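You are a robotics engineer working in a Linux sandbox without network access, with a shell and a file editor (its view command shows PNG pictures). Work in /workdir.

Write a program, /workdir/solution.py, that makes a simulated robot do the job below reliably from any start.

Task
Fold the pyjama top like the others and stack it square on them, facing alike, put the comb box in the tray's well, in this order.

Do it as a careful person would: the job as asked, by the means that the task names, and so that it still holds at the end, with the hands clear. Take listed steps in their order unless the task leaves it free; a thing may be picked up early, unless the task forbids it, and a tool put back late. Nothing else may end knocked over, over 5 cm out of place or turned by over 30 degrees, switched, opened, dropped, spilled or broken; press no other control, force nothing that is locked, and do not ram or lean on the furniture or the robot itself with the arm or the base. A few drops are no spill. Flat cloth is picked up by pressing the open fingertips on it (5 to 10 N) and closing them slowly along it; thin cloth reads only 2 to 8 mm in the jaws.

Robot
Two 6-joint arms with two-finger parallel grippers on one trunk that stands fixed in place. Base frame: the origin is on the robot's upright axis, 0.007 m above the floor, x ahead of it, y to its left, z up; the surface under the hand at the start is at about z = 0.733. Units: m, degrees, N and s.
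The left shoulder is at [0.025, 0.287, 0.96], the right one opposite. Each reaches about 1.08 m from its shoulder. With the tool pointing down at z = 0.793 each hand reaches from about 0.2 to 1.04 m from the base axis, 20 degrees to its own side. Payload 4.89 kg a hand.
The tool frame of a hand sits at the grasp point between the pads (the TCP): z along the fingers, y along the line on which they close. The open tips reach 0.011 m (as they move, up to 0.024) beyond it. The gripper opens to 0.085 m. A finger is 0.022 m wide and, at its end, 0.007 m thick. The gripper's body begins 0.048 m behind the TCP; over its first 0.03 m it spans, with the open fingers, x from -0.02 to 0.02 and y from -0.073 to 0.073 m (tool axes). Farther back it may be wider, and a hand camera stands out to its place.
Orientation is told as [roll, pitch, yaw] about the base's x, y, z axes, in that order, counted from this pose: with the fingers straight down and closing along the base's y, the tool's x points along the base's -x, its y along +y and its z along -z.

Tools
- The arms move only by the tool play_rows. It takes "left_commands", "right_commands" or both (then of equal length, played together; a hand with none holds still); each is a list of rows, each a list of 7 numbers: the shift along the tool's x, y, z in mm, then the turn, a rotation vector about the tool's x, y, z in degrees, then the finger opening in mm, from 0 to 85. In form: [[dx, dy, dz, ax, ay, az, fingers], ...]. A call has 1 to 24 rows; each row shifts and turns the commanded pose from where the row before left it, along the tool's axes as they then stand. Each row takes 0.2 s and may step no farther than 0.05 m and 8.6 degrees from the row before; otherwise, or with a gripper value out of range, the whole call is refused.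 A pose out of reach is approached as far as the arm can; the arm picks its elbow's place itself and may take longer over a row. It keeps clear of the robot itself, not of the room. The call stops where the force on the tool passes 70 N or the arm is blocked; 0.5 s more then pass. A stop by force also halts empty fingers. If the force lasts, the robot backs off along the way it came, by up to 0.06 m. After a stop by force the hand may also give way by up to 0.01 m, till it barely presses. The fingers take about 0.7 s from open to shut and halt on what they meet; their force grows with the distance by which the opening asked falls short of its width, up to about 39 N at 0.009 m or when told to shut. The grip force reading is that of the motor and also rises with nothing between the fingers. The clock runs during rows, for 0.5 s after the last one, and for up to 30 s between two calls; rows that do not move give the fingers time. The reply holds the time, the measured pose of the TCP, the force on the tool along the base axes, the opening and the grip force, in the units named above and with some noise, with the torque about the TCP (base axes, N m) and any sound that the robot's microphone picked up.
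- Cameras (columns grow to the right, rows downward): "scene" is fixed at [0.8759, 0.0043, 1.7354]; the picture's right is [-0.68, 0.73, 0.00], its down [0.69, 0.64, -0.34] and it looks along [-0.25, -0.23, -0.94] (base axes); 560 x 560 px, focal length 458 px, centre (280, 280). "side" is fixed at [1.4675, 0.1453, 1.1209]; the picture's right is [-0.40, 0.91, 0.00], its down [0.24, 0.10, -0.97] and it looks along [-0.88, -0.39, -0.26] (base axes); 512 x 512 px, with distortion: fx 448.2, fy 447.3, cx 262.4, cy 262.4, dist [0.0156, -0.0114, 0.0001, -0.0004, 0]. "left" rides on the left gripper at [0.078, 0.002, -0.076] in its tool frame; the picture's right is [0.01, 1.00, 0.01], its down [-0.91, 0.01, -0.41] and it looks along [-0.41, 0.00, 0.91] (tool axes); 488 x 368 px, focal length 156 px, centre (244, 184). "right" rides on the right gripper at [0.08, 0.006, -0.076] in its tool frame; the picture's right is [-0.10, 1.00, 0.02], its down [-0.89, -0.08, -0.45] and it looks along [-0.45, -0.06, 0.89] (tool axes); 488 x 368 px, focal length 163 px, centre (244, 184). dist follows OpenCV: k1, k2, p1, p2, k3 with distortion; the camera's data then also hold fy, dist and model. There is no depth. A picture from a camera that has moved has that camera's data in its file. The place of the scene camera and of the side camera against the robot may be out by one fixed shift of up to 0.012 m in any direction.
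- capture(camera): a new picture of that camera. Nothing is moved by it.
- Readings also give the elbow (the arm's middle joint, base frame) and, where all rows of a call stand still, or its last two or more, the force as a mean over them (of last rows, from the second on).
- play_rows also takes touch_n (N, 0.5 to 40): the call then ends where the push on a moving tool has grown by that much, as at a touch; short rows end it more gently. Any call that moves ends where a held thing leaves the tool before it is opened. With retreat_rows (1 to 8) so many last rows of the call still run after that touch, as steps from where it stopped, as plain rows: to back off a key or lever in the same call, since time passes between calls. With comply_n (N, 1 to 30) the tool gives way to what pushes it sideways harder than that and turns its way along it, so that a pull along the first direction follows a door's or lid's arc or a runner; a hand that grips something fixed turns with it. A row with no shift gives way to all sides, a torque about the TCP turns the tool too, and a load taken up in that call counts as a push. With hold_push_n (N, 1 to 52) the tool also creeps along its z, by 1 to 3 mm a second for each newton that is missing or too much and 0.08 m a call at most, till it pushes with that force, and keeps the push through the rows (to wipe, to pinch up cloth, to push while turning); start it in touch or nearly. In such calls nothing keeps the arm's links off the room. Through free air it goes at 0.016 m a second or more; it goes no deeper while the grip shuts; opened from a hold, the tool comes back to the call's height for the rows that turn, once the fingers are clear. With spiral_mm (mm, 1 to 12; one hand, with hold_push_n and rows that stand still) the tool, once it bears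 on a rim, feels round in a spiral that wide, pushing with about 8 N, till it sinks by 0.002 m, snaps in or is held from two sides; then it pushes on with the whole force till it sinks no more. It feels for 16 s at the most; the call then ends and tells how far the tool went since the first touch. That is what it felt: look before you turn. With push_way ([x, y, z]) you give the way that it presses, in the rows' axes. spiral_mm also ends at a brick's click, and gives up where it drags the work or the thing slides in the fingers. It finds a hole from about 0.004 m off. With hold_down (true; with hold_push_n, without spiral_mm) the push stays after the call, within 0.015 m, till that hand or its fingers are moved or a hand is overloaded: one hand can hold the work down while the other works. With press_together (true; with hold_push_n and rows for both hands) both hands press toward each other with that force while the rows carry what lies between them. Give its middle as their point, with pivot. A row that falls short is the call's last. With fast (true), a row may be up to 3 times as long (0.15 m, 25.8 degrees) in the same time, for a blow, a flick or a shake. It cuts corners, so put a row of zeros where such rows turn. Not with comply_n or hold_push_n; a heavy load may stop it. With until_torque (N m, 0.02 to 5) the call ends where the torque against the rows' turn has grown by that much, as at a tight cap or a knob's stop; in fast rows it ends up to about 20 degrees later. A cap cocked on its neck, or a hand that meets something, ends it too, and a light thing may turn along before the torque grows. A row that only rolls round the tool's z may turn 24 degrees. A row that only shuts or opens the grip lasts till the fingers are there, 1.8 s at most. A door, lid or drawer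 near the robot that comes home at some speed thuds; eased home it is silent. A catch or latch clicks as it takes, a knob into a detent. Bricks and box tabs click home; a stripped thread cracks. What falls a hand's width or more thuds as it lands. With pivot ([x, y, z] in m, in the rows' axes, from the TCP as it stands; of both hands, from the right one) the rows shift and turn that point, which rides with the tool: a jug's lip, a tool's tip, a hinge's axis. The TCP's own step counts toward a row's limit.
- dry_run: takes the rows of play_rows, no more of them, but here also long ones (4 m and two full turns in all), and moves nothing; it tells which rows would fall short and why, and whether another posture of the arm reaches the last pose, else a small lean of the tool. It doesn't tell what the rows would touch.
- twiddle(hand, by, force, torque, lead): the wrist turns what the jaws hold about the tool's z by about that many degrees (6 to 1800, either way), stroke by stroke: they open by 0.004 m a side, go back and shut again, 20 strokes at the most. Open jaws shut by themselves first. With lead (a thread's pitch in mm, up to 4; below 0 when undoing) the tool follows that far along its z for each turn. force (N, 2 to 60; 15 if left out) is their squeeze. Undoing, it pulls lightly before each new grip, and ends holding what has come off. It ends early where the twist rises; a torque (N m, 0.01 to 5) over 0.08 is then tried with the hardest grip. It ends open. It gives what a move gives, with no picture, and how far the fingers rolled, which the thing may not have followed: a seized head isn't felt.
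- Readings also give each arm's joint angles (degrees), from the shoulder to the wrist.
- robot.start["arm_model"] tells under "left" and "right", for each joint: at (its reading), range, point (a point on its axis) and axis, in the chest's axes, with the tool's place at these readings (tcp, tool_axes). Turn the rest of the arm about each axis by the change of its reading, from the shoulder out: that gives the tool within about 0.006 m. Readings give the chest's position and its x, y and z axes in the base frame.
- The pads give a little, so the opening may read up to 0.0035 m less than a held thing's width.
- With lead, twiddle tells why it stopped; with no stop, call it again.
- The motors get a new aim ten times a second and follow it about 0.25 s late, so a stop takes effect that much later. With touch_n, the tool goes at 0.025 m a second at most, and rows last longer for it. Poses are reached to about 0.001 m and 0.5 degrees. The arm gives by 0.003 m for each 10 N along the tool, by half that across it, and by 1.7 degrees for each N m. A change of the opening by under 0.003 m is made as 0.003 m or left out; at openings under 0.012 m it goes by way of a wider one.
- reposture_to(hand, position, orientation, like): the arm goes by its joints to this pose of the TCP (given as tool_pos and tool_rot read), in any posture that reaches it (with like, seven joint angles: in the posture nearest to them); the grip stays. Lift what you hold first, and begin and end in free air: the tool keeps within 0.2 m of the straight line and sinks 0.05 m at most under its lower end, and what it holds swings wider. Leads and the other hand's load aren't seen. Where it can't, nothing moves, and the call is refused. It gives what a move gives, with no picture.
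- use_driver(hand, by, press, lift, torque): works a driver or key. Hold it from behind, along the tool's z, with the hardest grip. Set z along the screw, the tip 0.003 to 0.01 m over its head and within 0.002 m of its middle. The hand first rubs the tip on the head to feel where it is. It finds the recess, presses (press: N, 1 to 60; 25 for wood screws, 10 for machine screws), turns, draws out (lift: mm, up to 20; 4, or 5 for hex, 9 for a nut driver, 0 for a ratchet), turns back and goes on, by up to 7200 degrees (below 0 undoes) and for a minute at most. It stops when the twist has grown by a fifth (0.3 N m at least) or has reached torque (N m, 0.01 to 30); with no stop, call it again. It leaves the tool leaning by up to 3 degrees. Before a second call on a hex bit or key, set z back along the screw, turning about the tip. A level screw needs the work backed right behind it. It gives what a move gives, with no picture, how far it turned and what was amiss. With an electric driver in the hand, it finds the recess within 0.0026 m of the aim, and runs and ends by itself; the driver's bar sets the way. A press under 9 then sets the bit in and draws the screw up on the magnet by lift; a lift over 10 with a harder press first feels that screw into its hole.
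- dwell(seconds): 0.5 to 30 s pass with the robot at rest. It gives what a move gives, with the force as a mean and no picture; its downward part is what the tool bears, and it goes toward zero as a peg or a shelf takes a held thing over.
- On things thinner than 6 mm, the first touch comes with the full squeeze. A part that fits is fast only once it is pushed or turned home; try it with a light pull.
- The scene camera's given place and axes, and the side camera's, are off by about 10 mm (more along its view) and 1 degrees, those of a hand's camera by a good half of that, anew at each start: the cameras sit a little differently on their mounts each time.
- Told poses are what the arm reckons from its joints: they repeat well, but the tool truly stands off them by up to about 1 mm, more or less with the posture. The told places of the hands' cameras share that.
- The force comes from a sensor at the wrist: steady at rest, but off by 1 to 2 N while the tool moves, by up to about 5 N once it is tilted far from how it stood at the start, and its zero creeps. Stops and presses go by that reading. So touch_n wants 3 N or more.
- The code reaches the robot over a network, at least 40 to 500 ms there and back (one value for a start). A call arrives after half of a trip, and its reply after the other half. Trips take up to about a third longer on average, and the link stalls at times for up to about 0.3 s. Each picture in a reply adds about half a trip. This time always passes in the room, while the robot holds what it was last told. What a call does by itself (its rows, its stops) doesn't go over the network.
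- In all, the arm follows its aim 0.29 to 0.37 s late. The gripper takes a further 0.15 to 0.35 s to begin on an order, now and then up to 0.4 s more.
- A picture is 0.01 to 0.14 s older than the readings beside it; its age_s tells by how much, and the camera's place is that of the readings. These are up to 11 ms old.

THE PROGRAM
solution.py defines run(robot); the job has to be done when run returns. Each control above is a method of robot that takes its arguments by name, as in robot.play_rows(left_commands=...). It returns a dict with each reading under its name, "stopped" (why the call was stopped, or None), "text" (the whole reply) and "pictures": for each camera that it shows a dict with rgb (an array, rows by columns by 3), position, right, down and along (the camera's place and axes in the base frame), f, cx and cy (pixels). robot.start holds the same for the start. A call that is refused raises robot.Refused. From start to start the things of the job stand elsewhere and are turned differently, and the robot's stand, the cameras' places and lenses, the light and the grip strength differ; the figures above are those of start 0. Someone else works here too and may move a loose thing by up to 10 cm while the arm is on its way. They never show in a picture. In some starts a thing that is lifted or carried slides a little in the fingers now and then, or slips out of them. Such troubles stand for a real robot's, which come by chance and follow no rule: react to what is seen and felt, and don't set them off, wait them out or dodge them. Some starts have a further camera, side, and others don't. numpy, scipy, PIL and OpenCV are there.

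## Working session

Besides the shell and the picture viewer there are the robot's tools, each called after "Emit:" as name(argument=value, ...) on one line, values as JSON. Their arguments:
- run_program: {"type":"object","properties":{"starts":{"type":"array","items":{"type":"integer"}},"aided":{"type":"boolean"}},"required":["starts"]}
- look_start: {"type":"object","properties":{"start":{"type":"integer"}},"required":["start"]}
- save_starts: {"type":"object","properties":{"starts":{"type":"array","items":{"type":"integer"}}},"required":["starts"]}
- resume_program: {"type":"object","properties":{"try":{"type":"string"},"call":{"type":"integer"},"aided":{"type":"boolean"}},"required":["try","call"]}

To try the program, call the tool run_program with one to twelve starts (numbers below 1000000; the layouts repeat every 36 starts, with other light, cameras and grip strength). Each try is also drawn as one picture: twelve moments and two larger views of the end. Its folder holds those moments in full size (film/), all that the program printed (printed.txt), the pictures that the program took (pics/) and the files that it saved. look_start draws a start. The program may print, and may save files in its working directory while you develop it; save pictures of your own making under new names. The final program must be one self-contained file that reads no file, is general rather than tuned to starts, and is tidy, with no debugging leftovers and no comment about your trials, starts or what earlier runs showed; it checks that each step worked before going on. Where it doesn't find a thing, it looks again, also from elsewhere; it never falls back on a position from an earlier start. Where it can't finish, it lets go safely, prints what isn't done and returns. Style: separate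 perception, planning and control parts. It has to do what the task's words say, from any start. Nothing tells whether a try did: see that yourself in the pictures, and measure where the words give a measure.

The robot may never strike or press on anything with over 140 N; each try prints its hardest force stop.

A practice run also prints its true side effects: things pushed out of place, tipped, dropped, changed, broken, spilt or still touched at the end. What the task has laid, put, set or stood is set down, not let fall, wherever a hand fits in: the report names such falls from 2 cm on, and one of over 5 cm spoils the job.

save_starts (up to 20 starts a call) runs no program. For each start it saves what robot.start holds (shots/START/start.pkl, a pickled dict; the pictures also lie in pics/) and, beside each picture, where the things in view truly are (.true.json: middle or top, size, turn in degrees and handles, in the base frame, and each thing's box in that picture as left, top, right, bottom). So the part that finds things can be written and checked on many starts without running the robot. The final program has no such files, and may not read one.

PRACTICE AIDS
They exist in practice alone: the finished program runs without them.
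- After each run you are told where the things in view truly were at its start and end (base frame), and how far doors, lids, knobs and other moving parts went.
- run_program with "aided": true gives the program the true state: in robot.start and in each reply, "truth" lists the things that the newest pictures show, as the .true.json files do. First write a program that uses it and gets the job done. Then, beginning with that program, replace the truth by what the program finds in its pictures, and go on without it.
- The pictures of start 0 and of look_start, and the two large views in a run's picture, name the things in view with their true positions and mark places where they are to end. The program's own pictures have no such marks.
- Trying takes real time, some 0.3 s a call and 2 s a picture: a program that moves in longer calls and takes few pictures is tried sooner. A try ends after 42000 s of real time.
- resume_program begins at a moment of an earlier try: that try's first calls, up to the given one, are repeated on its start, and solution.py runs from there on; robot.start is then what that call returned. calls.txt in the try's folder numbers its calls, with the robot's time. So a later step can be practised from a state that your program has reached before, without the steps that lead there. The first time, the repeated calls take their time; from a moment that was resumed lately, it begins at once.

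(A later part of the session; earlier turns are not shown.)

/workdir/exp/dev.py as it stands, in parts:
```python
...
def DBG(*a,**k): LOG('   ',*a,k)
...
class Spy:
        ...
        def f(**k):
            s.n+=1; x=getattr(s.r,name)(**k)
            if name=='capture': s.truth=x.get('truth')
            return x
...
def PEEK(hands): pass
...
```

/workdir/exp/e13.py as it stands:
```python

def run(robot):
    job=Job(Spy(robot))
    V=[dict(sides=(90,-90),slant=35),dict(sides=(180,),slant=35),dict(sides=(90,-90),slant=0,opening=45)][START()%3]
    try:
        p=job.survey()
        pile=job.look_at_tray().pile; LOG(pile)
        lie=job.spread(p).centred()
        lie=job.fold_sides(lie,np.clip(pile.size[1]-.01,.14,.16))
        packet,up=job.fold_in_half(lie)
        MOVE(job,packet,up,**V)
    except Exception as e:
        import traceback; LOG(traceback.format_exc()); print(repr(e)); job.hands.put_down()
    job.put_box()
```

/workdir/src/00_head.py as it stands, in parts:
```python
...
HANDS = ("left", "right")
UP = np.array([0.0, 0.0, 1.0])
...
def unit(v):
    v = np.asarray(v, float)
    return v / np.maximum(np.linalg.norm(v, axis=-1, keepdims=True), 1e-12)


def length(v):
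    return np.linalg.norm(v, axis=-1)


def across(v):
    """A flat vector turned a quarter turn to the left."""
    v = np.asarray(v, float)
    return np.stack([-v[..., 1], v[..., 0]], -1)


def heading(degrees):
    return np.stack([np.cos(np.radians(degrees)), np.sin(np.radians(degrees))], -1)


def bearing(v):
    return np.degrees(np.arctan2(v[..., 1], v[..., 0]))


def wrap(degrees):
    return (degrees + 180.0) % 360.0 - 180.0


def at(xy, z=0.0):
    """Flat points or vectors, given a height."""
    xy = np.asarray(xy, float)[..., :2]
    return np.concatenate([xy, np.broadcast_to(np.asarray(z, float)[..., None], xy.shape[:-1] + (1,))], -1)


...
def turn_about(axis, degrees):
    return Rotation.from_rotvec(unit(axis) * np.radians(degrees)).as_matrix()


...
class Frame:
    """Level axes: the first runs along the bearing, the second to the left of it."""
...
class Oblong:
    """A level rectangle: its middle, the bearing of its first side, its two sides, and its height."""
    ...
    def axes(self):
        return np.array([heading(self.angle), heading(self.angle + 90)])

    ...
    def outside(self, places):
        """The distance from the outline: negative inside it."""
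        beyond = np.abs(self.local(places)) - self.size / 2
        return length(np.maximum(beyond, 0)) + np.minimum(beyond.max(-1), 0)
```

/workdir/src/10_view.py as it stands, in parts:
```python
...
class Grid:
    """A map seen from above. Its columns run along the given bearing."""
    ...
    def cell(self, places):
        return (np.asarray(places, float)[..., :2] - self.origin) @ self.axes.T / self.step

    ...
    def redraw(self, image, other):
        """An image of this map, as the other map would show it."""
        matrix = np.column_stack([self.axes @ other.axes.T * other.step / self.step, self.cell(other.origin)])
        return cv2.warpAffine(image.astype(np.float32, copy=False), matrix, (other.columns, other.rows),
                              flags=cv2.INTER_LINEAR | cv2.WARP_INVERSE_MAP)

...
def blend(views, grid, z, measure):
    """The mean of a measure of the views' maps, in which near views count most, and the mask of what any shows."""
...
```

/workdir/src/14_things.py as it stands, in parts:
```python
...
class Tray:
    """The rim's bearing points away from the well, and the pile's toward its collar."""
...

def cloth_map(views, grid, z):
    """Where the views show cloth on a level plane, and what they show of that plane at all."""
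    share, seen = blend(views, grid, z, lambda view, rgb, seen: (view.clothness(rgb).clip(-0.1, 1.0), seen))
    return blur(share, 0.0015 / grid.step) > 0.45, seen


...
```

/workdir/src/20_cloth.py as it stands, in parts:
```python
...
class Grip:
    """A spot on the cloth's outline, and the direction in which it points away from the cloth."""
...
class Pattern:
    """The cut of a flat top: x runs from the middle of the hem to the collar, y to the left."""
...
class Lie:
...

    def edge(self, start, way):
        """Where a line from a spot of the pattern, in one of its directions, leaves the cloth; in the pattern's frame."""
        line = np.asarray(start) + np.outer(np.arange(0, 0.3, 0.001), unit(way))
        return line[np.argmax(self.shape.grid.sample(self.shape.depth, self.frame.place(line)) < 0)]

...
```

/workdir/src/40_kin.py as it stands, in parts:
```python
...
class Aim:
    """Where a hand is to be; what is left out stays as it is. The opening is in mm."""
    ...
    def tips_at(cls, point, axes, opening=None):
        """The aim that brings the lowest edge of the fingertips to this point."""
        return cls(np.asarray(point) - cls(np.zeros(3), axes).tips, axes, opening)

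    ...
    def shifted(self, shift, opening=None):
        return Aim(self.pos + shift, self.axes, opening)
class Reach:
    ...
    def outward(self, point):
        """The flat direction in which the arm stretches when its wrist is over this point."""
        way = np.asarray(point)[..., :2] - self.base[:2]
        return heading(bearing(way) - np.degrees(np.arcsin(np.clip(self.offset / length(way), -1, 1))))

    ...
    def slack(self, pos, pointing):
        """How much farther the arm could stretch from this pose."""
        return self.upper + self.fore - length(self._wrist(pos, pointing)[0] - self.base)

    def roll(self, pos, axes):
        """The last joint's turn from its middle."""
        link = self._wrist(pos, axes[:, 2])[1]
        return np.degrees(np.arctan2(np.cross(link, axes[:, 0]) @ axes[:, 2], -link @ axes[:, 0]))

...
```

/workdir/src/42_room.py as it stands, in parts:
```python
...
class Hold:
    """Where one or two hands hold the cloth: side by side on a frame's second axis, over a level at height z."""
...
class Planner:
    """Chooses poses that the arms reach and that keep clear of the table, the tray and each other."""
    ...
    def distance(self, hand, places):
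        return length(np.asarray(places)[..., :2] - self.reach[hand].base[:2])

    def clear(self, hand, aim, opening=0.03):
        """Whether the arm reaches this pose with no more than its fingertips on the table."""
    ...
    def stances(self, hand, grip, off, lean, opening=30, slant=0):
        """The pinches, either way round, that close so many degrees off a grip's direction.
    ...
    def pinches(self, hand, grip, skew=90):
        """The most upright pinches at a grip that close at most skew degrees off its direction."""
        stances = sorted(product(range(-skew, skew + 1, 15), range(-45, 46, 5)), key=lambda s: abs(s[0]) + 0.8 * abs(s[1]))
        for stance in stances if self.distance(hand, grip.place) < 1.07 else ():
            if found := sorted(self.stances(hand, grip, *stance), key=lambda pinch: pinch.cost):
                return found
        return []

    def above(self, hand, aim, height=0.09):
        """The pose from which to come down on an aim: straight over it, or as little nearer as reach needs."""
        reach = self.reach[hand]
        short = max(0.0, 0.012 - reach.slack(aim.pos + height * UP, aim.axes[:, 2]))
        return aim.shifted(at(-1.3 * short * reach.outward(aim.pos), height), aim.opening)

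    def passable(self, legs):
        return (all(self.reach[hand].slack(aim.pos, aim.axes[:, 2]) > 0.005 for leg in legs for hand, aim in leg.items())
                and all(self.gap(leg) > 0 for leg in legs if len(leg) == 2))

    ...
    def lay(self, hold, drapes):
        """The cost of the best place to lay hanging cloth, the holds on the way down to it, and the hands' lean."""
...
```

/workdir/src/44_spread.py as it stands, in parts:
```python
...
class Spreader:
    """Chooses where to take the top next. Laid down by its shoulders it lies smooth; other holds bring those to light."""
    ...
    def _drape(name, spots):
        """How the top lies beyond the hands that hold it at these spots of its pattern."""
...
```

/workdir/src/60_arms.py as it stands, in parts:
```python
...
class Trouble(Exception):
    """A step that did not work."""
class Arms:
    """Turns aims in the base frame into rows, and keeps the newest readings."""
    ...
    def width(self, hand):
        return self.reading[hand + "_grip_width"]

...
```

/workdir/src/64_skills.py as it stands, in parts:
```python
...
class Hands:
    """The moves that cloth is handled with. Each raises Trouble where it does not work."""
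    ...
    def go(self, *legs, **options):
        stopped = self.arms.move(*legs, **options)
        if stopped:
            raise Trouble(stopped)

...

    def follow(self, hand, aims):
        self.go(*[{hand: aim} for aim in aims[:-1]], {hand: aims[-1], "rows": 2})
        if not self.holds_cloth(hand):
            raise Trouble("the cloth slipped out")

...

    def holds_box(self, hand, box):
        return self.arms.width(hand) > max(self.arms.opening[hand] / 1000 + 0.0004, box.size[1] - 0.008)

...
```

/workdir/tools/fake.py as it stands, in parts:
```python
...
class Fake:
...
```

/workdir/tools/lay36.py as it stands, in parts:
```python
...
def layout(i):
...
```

View /workdir/view/a.png

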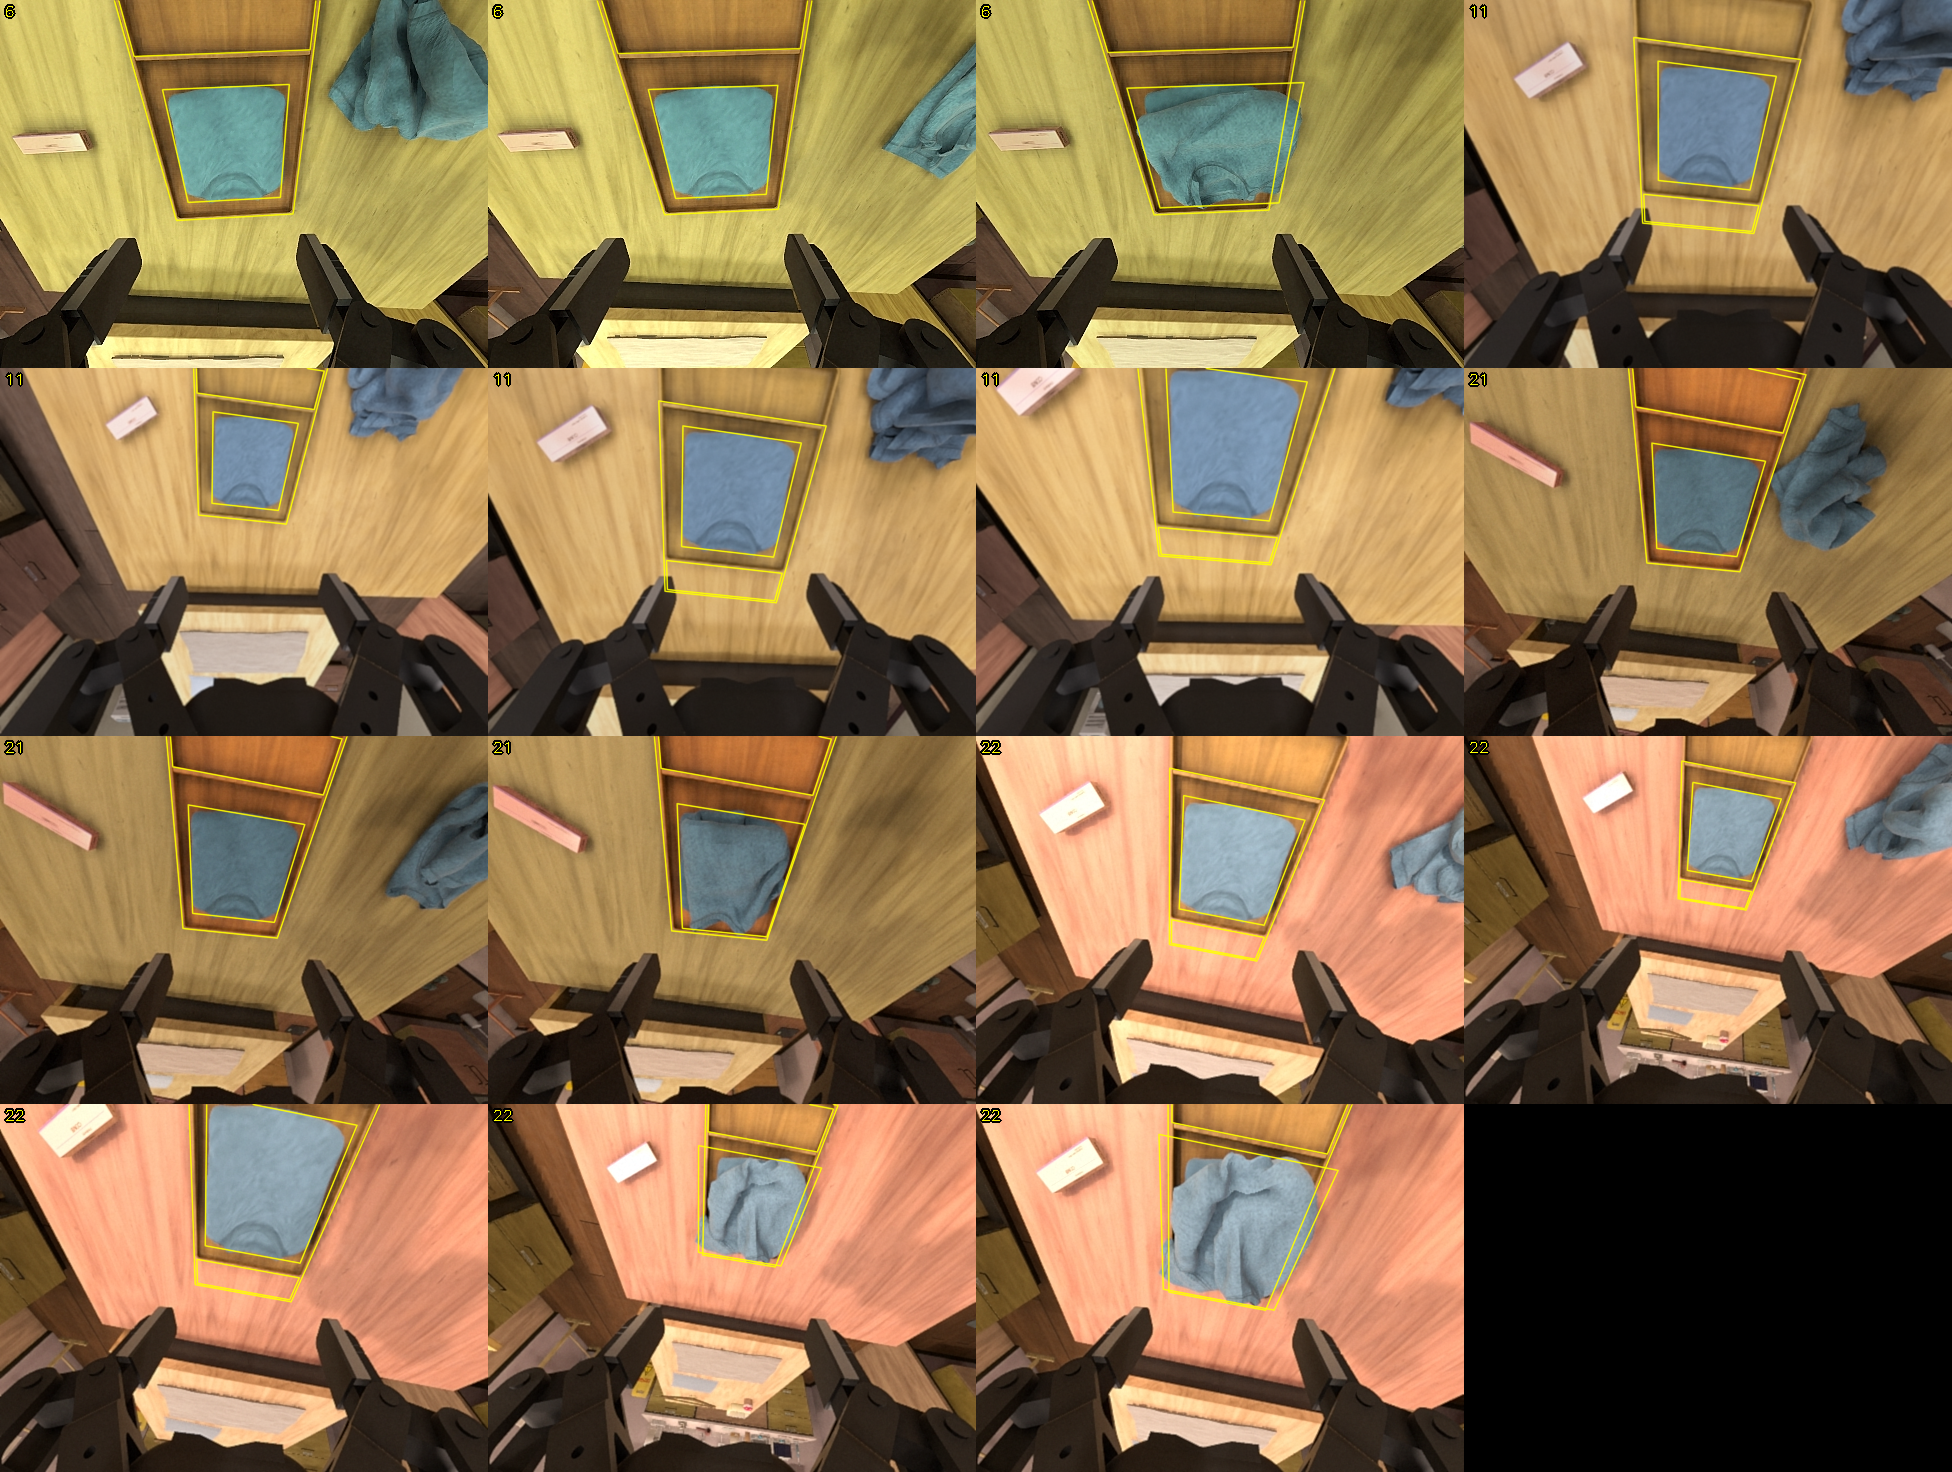

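```bash
cd /workdir
python - <<'E'
p='/workdir/src/14_things.py'; s=open(p).read()
s=s.replace('''def cloth_map(views''','''def follow_tray(views, tray):
    """Where a known tray now stands, with its pile; None if its five lines do not show near where it was."""
    rim = tray.rim
    grid, stencil = Grid(rim.centre, 0.75, 0.001), Grid(rim.centre, rim.size + 0.01, 0.001, rim.angle)
    ridges = blend(views, grid, rim.z, _ridges)[0].astype(np.float32)
    places = stencil.places()
    lines = (1 - np.minimum(abs(rim.outside(places) + 0.0025), abs(tray.well.outside(places) - 0.0025)) / 0.0012).clip(0)

    def fit(angle):
        turned = Grid(rim.centre, rim.size + 0.25, 0.001, angle)
        scores = cv2.matchTemplate(grid.redraw(ridges, turned), (lines / lines.sum()).astype(np.float32), cv2.TM_CCORR)
        _, clarity, _, corner = cv2.minMaxLoc(scores)
        return clarity, angle, turned.place(corner + stencil.cell(rim.centre))

    best = lambda angles: max(map(fit, angles), key=lambda found: found[0])
    clarity, angle, centre = best(best(rim.angle + np.arange(-45, 46, 1.5))[1] + np.arange(-1, 1.1, 0.25))
    DBG(follow=clarity, shift=centre - rim.centre, turn=angle - rim.angle)
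    moved = lambda part: replace(part, centre=Frame(centre, angle).place(rim.local(part.centre)), angle=part.angle + angle - rim.angle)
    return Tray(moved(rim), moved(tray.well), moved(tray.pile), clarity) if clarity > 0.008 else None


def cloth_map(views''')
open(p,'w').write(s)

p='/workdir/src/64_skills.py'; s=open(p).read()
a=s.index('    def follow(self'); b=s.index('    def holds_box(self')
s=s[:a]+'''    def follow(self, legs):
        self.go(*legs[:-1], {**legs[-1], "rows": 2})
        if not all(map(self.holds_cloth, legs[-1])):
            raise Trouble("the cloth slipped out")

    def slide_off(self, stroke):
        """Open a little, and draw the fingers off the cloth's edge."""
        self.go(*[{"rows": rows, **{hand: self.planner.above(hand, end.shifted(at(out * stroke.off), 1000 * self.arms.width(hand) + 18), up)
                                    for hand, end in stroke.legs[-1].items()}}
                  for out, up, rows in ((0.003, 0.005, 3), (0.008, 0.009, 2), (0.03, 0.02, 2), (0.03, 0.09, 1))])

    def stroke(self, stroke):
        self.pinch(stroke.pinches)
        self.follow(stroke.legs)
        PEEK(self)
        self.slide_off(stroke)

'''+s[b:]
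open(p,'w').write(s)

p='/workdir/src/20_cloth.py'; s=open(p).read()
s=s.replace('''    def edge(self, start, way):''','''    def cuff(self, side, part):
        """The spot on a sleeve's outline that lies this part of the way from its cuff's lower corner to the upper."""
        local = self.frame.local(self.shape.outline)
        sleeve = local[(local[:, 0] > 0.17) & (side * local[:, 1] > side * self.edge((0.16, 0.0), (0, side))[1] + 0.02)]
        if not len(sleeve):
            return None
        upper = sleeve[np.argmax(sleeve @ heading(85 * side))]
        sleeve = sleeve[length(sleeve - upper) < 0.085]
        spot = part * upper + (1 - part) * sleeve[np.argmax(sleeve @ heading(150 * side))]
        return sleeve[np.argmin(length(sleeve - spot))]

    def edge(self, start, way):''')
open(p,'w').write(s)
E
cat > src/46_fold.py <<'E'


# =====================================================================================
# Planning: folds, and the way onto the pile
# =====================================================================================

@dataclass
class Stroke:
    """One hand or two pinch the cloth, carry it through some legs, and draw off it in a flat direction."""
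    pinches: dict
    legs: list
    off: np.ndarray
    cost: float

    def joined(self, other):
        return Stroke(self.pinches | other.pinches, [a | b for a, b in zip(self.legs, other.legs)], self.off, self.cost + other.cost)


class Folder:
    """Plans the strokes that fold the top and that take it to the pile."""

    BITE = 0.012  # how far from the cloth's edge the fingertips hold it

    def __init__(self, planner):
        self.planner, self.z = planner, planner.table.z

    def _reaching(self, hand, tips, axes):
        """The aim for these fingertips, tilted outward from these axes as far as reach needs; and that tilt."""
        reach = self.planner.reach[hand]
        for tilt in range(0, 80, 4):
            aim = Aim.tips_at(tips, turn_about(-at(across(reach.outward(tips))), tilt) @ axes)
            if reach.slack(aim.pos, aim.axes[:, 2]) > 0.015:
                break
        return aim, tilt

    def _stroke(self, hand, pinch, poses, off):
        """The stroke through these fingertips and axes, if the arm can make it."""
        reach = self.planner.reach[hand]
        aims, tilts = zip(*(self._reaching(hand, *pose) for pose in poses))
        rolls = np.array([reach.roll(aim.pos, aim.axes) for aim in (pinch.aim, *aims)])
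        if (np.abs(rolls).max() < reach.ROLL_LIMIT and np.abs(np.diff(rolls)).max() < 120
                and all(self.planner.clear(hand, aim.shifted(0.006 * UP), 0.0) for aim in aims)):
            cost = pinch.cost + max(tilts) / 100 + self.planner.distance(hand, aims[-1].pos)
            return Stroke({hand: pinch}, [{hand: aim} for aim in aims], off, cost)
        return None

    @staticmethod
    def _cheapest(strokes):
        return min(filter(None, strokes), key=lambda stroke: stroke.cost, default=None)

    def _turn_over(self, hand, pinch, start, end, height, slant, drag=0.0):
        """The stroke that turns an edge over from its start to its end, after drawing all the cloth back by drag."""
        edge, span = Frame(start, bearing(end - start)), length(end - start)
        parts, radius = np.linspace(0, 1, 9)[1:], span / 2 - self.BITE
        spots = np.column_stack([span / 2 - drag - radius * np.cos(np.pi * parts),
                                 min(0.8 * radius, 0.11) * np.sin(np.pi * parts) + height * parts, parts])
        if drag:
            spots = np.vstack([(self.BITE, 0.012, 0.0), (self.BITE - drag, 0.02, 0.0), spots])
        skew = wrap(bearing(pinch.inward) - edge.angle)
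        poses = [(at(edge.place((x, 0.0)), self.z + z), turn_about(at(heading(edge.angle + 90)), slant * np.clip(2 * part - 0.8, 0, 1))
                  @ turn_about(UP, -2 * skew * part) @ pinch.aim.axes) for x, z, part in spots]
        return self._stroke(hand, pinch, poses, heading(edge.angle))

    def fold(self, start, end, height):
        """Turn the cloth's edge over from one place to another, with one hand."""
        return self._cheapest(self._turn_over(hand, pinch, start, end, height, 40) for hand in HANDS
                              for pinch in self.planner.pinches(hand, Grip(start, unit(start - end)), 30))

    def half_fold(self, starts, span, far=0.9):
        """Turn the shoulders over by this span with both hands, having drawn the top near enough for that."""
        way, ends = unit(span), starts + span
        drag = next((drag for drag in np.arange(0, 0.16, 0.01) if max(map(self.planner.distance, HANDS, ends - drag * way)) < far), 0.16)
        options = [[stroke for lean in range(0, 46, 9) for pinch in self.planner.stances(hand, Grip(start, -way), 0, side * lean)
                    if (stroke := self._turn_over(hand, pinch, start, start + span, 0.016, 25, drag))]
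                   for hand, side, start in zip(HANDS, (1, -1), starts)]
        strokes = sorted((left.joined(right) for left, right in product(*options)), key=lambda stroke: stroke.cost)
        DBG(drag=drag, options=list(map(len, options)))
        return next((stroke for stroke in strokes if self.planner.passable(
            [{hand: pinch.aim for hand, pinch in stroke.pinches.items()}] + stroke.legs)), None)

    @staticmethod
    def _tow(start, goal, run_in):
        """A curve for a towed edge from one frame to another, that ends straight; with the bearing of what trails it."""
        choices = []
        for aside in np.arange(-0.08, 0.081, 0.005):
            gate = goal.place((-run_in, aside))
            corners = np.array([start.origin, gate, goal.place((-run_in / 3, 0.0)), goal.origin])
            places = np.vstack([np.linspace(a, b, 2 + int(length(b - a) / 0.03))[1:] for a, b in zip(corners, corners[1:])])
            tail, angles = start.place((-0.14, 0.0)), []
            for place in places:
                tail = place - 0.14 * unit(place - tail)
                angles.append(start.angle + wrap(bearing(place - tail) - start.angle))
            choices.append((abs(wrap(angles[-1] - goal.angle)) + 10 * abs(aside), places, angles))
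        return min(choices, key=lambda choice: choice[0])[1:]

    def transfer(self, packet, pile, slant=35, opening=55, height=0.03):
        """Take a folded top by the middle of the side that faces the pile, and draw it up onto the pile."""
        side = 90 * np.sign(pile.local(packet.centre)[1])
        start, goal = Frame(packet.centre, packet.angle - side), Frame(pile.centre, pile.angle - side)
        grip = Grip(start.place((packet.size[1] / 2, 0.0)), heading(start.angle))
        start, goal = (Frame(frame.place((packet.size[1] / 2 - 0.025, 0.0)), frame.angle) for frame in (start, goal))
        places, angles = self._tow(start, goal, 0.2)
        DBG(tow=np.round(goal.local(places), 3).tolist(), angles=np.round(wrap(np.array(angles) - goal.angle)))
        levels = np.minimum(self.z + 0.01 + 0.5 * length(places - start.origin), pile.z + height)
        levels[-1] = pile.z + 0.012
        return self._cheapest(
            self._stroke(hand, pinch, [(at(place, z), turn_about(at(heading(angle + 90)), min(50 - slant, 600 * (z - self.z)))
                                        @ turn_about(UP, angle - start.angle) @ pinch.aim.axes)
                                       for place, z, angle in zip(places, levels, angles)], heading(goal.angle))
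            for hand, lean in product(HANDS, range(-40, 41, 8)) for pinch in self.planner.stances(hand, grip, 0, lean, opening, slant))
E
cat > tools/f2.py <<'E'
from lay36 import *
lib.DBG=lib.LOG=lambda *a,**k:None; lib.PEEK=lambda h:None
for i in eval(sys.argv[1]):
    tab,tray,box=layout(i); R=Fake(); arms=Arms(R); P=Planner(arms.reach,tab,tray,box); H=Hands(arms,P); F=Folder(P); t=time.time(); D={}
    lib.DBG=lambda *a,**k:D.update(k)
    hold=Hold(Frame(np.zeros(2),0),.23,tab.z,0,{'left':-90,'right':90}); d=Spreader._drape('shoulders',(Pattern.SHOULDER,Pattern.SHOULDER*(1,-1)))
    c,way,_=P.lay(hold,[d])
    fr=way[-1].frame; f=Frame(fr.place((.32,0)),fr.angle+180); o='%.1f %s %d '%(c,fr.origin.round(2),fr.angle)
    def do(x):
        if x is None: return '- '
        H.stroke(x); return ''.join(h[0]+'%.0f'%(100*p.cost) for h,p in x.pinches.items())+' '
    for side,(x,y) in product((1,-1),((.13,.141),(.24,.19))): o+=do(F.fold(f.place((x,y*side)),f.place((x,(.155-y)*side)),.012))
    o+=do(F.half_fold(f.place([(.372,-.058),(.372,.058)]),-.375*heading(f.angle),float(sys.argv[2]))); pk=Oblong(f.place((.09+D['drag'],0)),fr.angle,np.array([.19,.165]))
    o+=do(F.transfer(pk,tray.pile))
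    print(i,o,'drag %.2f'%D['drag'],np.array(D['tow'])[[0,-8]].round(2).tolist(),D['angles'][[0,-8,-4,-1]],round(time.time()-t,1),R.bad[:1] or '')
E
cd tools; python f2.py 'range(36)' .93
```

```text
0 1.2 [0.71 0.2 ] -10 l1 l1 l1 l2 l10r14 r37  drag 0.16 [[-0.4, -0.14], [-0.17, 0.05]] [ 3. 29.  0.  0.] 1.7 
1 1.4 [0.71 0.16] -10 l6 l1 l1 l1 l9r14 r12  drag 0.16 [[-0.44, -0.1], [-0.17, 0.03]] [-2. 18.  0.  0.] 1.8 
2 4.0 [0.77 0.24] -20 l5 l0 l12 l3 l11r22 -  drag 0.16 [[-0.24, -0.33], [-0.16, 0.05]] [32. 59. 21. 13.] 1.9 
3 2.9 [0.77 0.18] -15 l15 l1 l11 l2 l10r13 r4  drag 0.16 [[-0.34, -0.24], [-0.16, 0.05]] [21. 40.  8.  5.] 1.8 
4 1.2 [0.71 0.19] -10 l1 l1 l1 l1 l10r14 r12  drag 0.16 [[-0.39, -0.06], [-0.17, 0.02]] [-14.  10.  -0.  -0.] 1.5 
5 1.9 [0.73 0.12] -10 l16 l2 l1 l1 l9r14 r3  drag 0.16 [[-0.47, -0.11], [-0.17, 0.04]] [ 6. 19. -0. -0.] 1.5 
6 1.4 [0.72 0.26] -15 l0 l0 l2 l2 l11r13 r29  drag 0.16 [[-0.39, -0.08], [-0.17, 0.02]] [-19.  13.  -0.  -0.] 1.5 
7 1.1 [0.71 0.18] -10 l1 l1 l1 l1 l10r14 r3  drag 0.16 [[-0.4, -0.07], [-0.17, 0.02]] [-7. 14.  0.  0.] 1.5 
8 0.7 [0.68 0.23] -10 l1 l1 l1 l2 l10r13 r29  drag 0.16 [[-0.38, -0.1], [-0.17, 0.04]] [-5. 23. -0. -0.] 1.6 
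9 0.8 [0.69 0.21] -10 l1 l1 l1 l2 l10r14 r4  drag 0.16 [[-0.38, -0.27], [-0.16, 0.05]] [18. 39.  7.  5.] 1.9 
10 0.7 [0.68 0.19] -5 l1 l2 l1 l1 l9r14 r3  drag 0.16 [[-0.43, -0.06], [-0.17, 0.02]] [-8. 10. -0. -0.] 1.6 
11 1.8 [0.73 0.14] -10 l11 l1 l1 l1 l9r14 r37  drag 0.16 [[-0.49, -0.22], [-0.16, 0.05]] [14. 25. -0. -0.] 1.7 
12 0.9 [0.66 0.3 ] -10 l0 l0 l2 l2 l11r13 r21  drag 0.16 [[-0.38, -0.08], [-0.17, 0.02]] [-16.  13.   0.   0.] 1.6 
13 1.0 [0.67 0.28] -10 l0 l1 l2 l2 l11r13 -  drag 0.16 [[-0.37, -0.21], [-0.16, 0.05]] [-2. 33.  4.  2.] 1.9 
14 1.1 [0.71 0.24] -15 l0 l0 l2 l2 l7r40 r46  drag 0.16 [[-0.4, -0.11], [-0.17, 0.04]] [-14.  21.  -0.  -0.] 1.7 
15 1.7 [0.71 0.09] -5 l17 l2 l0 l0 l8r15 r2  drag 0.16 [[-0.45, -0.1], [-0.17, 0.04]] [10. 20.  0.  0.] 1.6 
16 2.4 [0.74 0.09] -5 l22 l2 l0 l0 l8r15 r2  drag 0.16 [[-0.46, -0.1], [-0.17, 0.04]] [12. 19.  0.  0.] 1.5 
17 1.1 [0.71 0.23] -15 l0 l0 l2 l2 l7r40 r4  drag 0.16 [[-0.41, -0.15], [-0.17, 0.05]] [-11.  28.  -0.  -0.] 1.9 
18 0.6 [0.68 0.23] -10 l1 l1 l1 l2 l10r13 r37  drag 0.16 [[-0.37, -0.14], [-0.16, 0.05]] [ 3. 24.  0.  0.] 1.7 
19 1.2 [0.72 0.17] -10 l6 l1 l1 l1 l10r14 r3  drag 0.16 [[-0.47, -0.14], [-0.17, 0.04]] [12. 24.  0.  0.] 1.7 
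20 1.0 [0.65 0.32] -10 l0 l0 l2 l3 l7r40 -  drag 0.16 [[-0.35, -0.17], [-0.16, 0.05]] [-3. 29.  1.  1.] 1.9 
21 1.3 [0.72 0.26] -15 l0 l0 l2 l2 l11r13 r29  drag 0.16 [[-0.37, -0.09], [-0.17, 0.03]] [-13.  17.   0.   0.] 1.5 
22 2.7 [0.76 0.14] -10 l21 l1 l6 l1 l9r14 r3  drag 0.16 [[-0.37, -0.15], [-0.16, 0.05]] [ 7. 27.  0.  0.] 1.7 
23 0.8 [0.67 0.26] -10 l0 l1 l1 l2 l10r13 r37  drag 0.16 [[-0.42, -0.05], [-0.17, 0.0]] [-33.   2.  -0.  -0.] 1.8 
24 1.8 [0.73 0.12] -10 l16 l2 l1 l1 l9r14 r3  drag 0.16 [[-0.48, -0.11], [-0.17, 0.04]] [ 9. 19. -0. -0.] 1.6 
25 2.2 [0.76 0.24] -20 l0 l0 l7 l3 l7r48 r30  drag 0.16 [[-0.39, -0.1], [-0.17, 0.04]] [-11.  19.  -0.  -0.] 1.5 
26 1.3 [0.68 0.32] -15 l0 l0 l2 l3 l11r21 r22  drag 0.16 [[-0.41, -0.03], [-0.17, -0.0]] [-32.  -3.  -0.  -0.] 1.6 
27 4.2 [0.79 0.28] -25 l1 l1 l18 l3 l12r21 -  drag 0.16 [[-0.26, -0.33], [-0.16, 0.05]] [31. 57. 19. 12.] 1.8 
28 1.2 [0.63 0.36] -10 l0 l0 l2 l3 l12r22 -  drag 0.16 [[-0.34, -0.25], [-0.16, 0.05]] [ 2. 40.  8.  5.] 2.1 
29 0.8 [0.66 0.3 ] -15 l0 l0 l2 l3 l7r39 r46  drag 0.16 [[-0.36, -0.19], [-0.16, 0.05]] [ 7. 33.  3.  2.] 2.0 
30 1.1 [0.7  0.25] -15 l0 l0 l2 l2 l7r40 r5  drag 0.16 [[-0.36, -0.16], [-0.16, 0.05]] [-2. 27.  0.  0.] 2.0 
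31 1.3 [0.61 0.38] -10 l0 l0 l2 l3 l6r39 l0  drag 0.16 [[-0.36, -0.17], [-0.16, 0.05]] [-2. 30.  2.  1.] 1.8 
32 1.2 [0.66 0.34] -15 l1 l0 l2 l3 l6r39 -  drag 0.16 [[-0.33, -0.23], [-0.16, 0.05]] [ 6. 39.  7.  5.] 1.8 
33 0.7 [0.67 0.23] -10 l1 l1 l1 l2 l10r13 r21  drag 0.16 [[-0.38, -0.09], [-0.17, 0.04]] [-9. 19.  0.  0.] 1.6 
34 0.8 [0.65 0.27] -5 l1 l1 l1 l2 l10r14 r29  drag 0.16 [[-0.39, -0.07], [-0.17, 0.02]] [-19.  11.   0.   0.] 1.6 
35 1.2 [0.66 0.33] -15 l1 l0 l2 l3 l6r39 r22  drag 0.16 [[-0.38, -0.09], [-0.17, 0.03]] [-15.  16.   0.   0.] 1.4 
```

```bash
cd /workdir && ls && wc -l src/* exp/dev.py exp/e13.py && cat mk.sh
```

```text
__pycache__
exp
mk.sh
pics
runs
shots
solution.py
src
start0
tools
view
  119 src/00_head.py
  139 src/10_view.py
   94 src/12_calib.py
  134 src/14_things.py
  176 src/20_cloth.py
  105 src/40_kin.py
  215 src/42_room.py
  121 src/44_spread.py
  110 src/46_fold.py
  108 src/60_arms.py
   35 src/62_eyes.py
  144 src/64_skills.py
  127 src/80_job.py
   66 exp/dev.py
   14 exp/e13.py
 1707 total
#!/bin/bash
# dev build: mk.sh [experiment]
cd /workdir; cat src/*.py exp/dev.py $1 > solution.py; python3 -m py_compile solution.py && wc -l solution.py
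```

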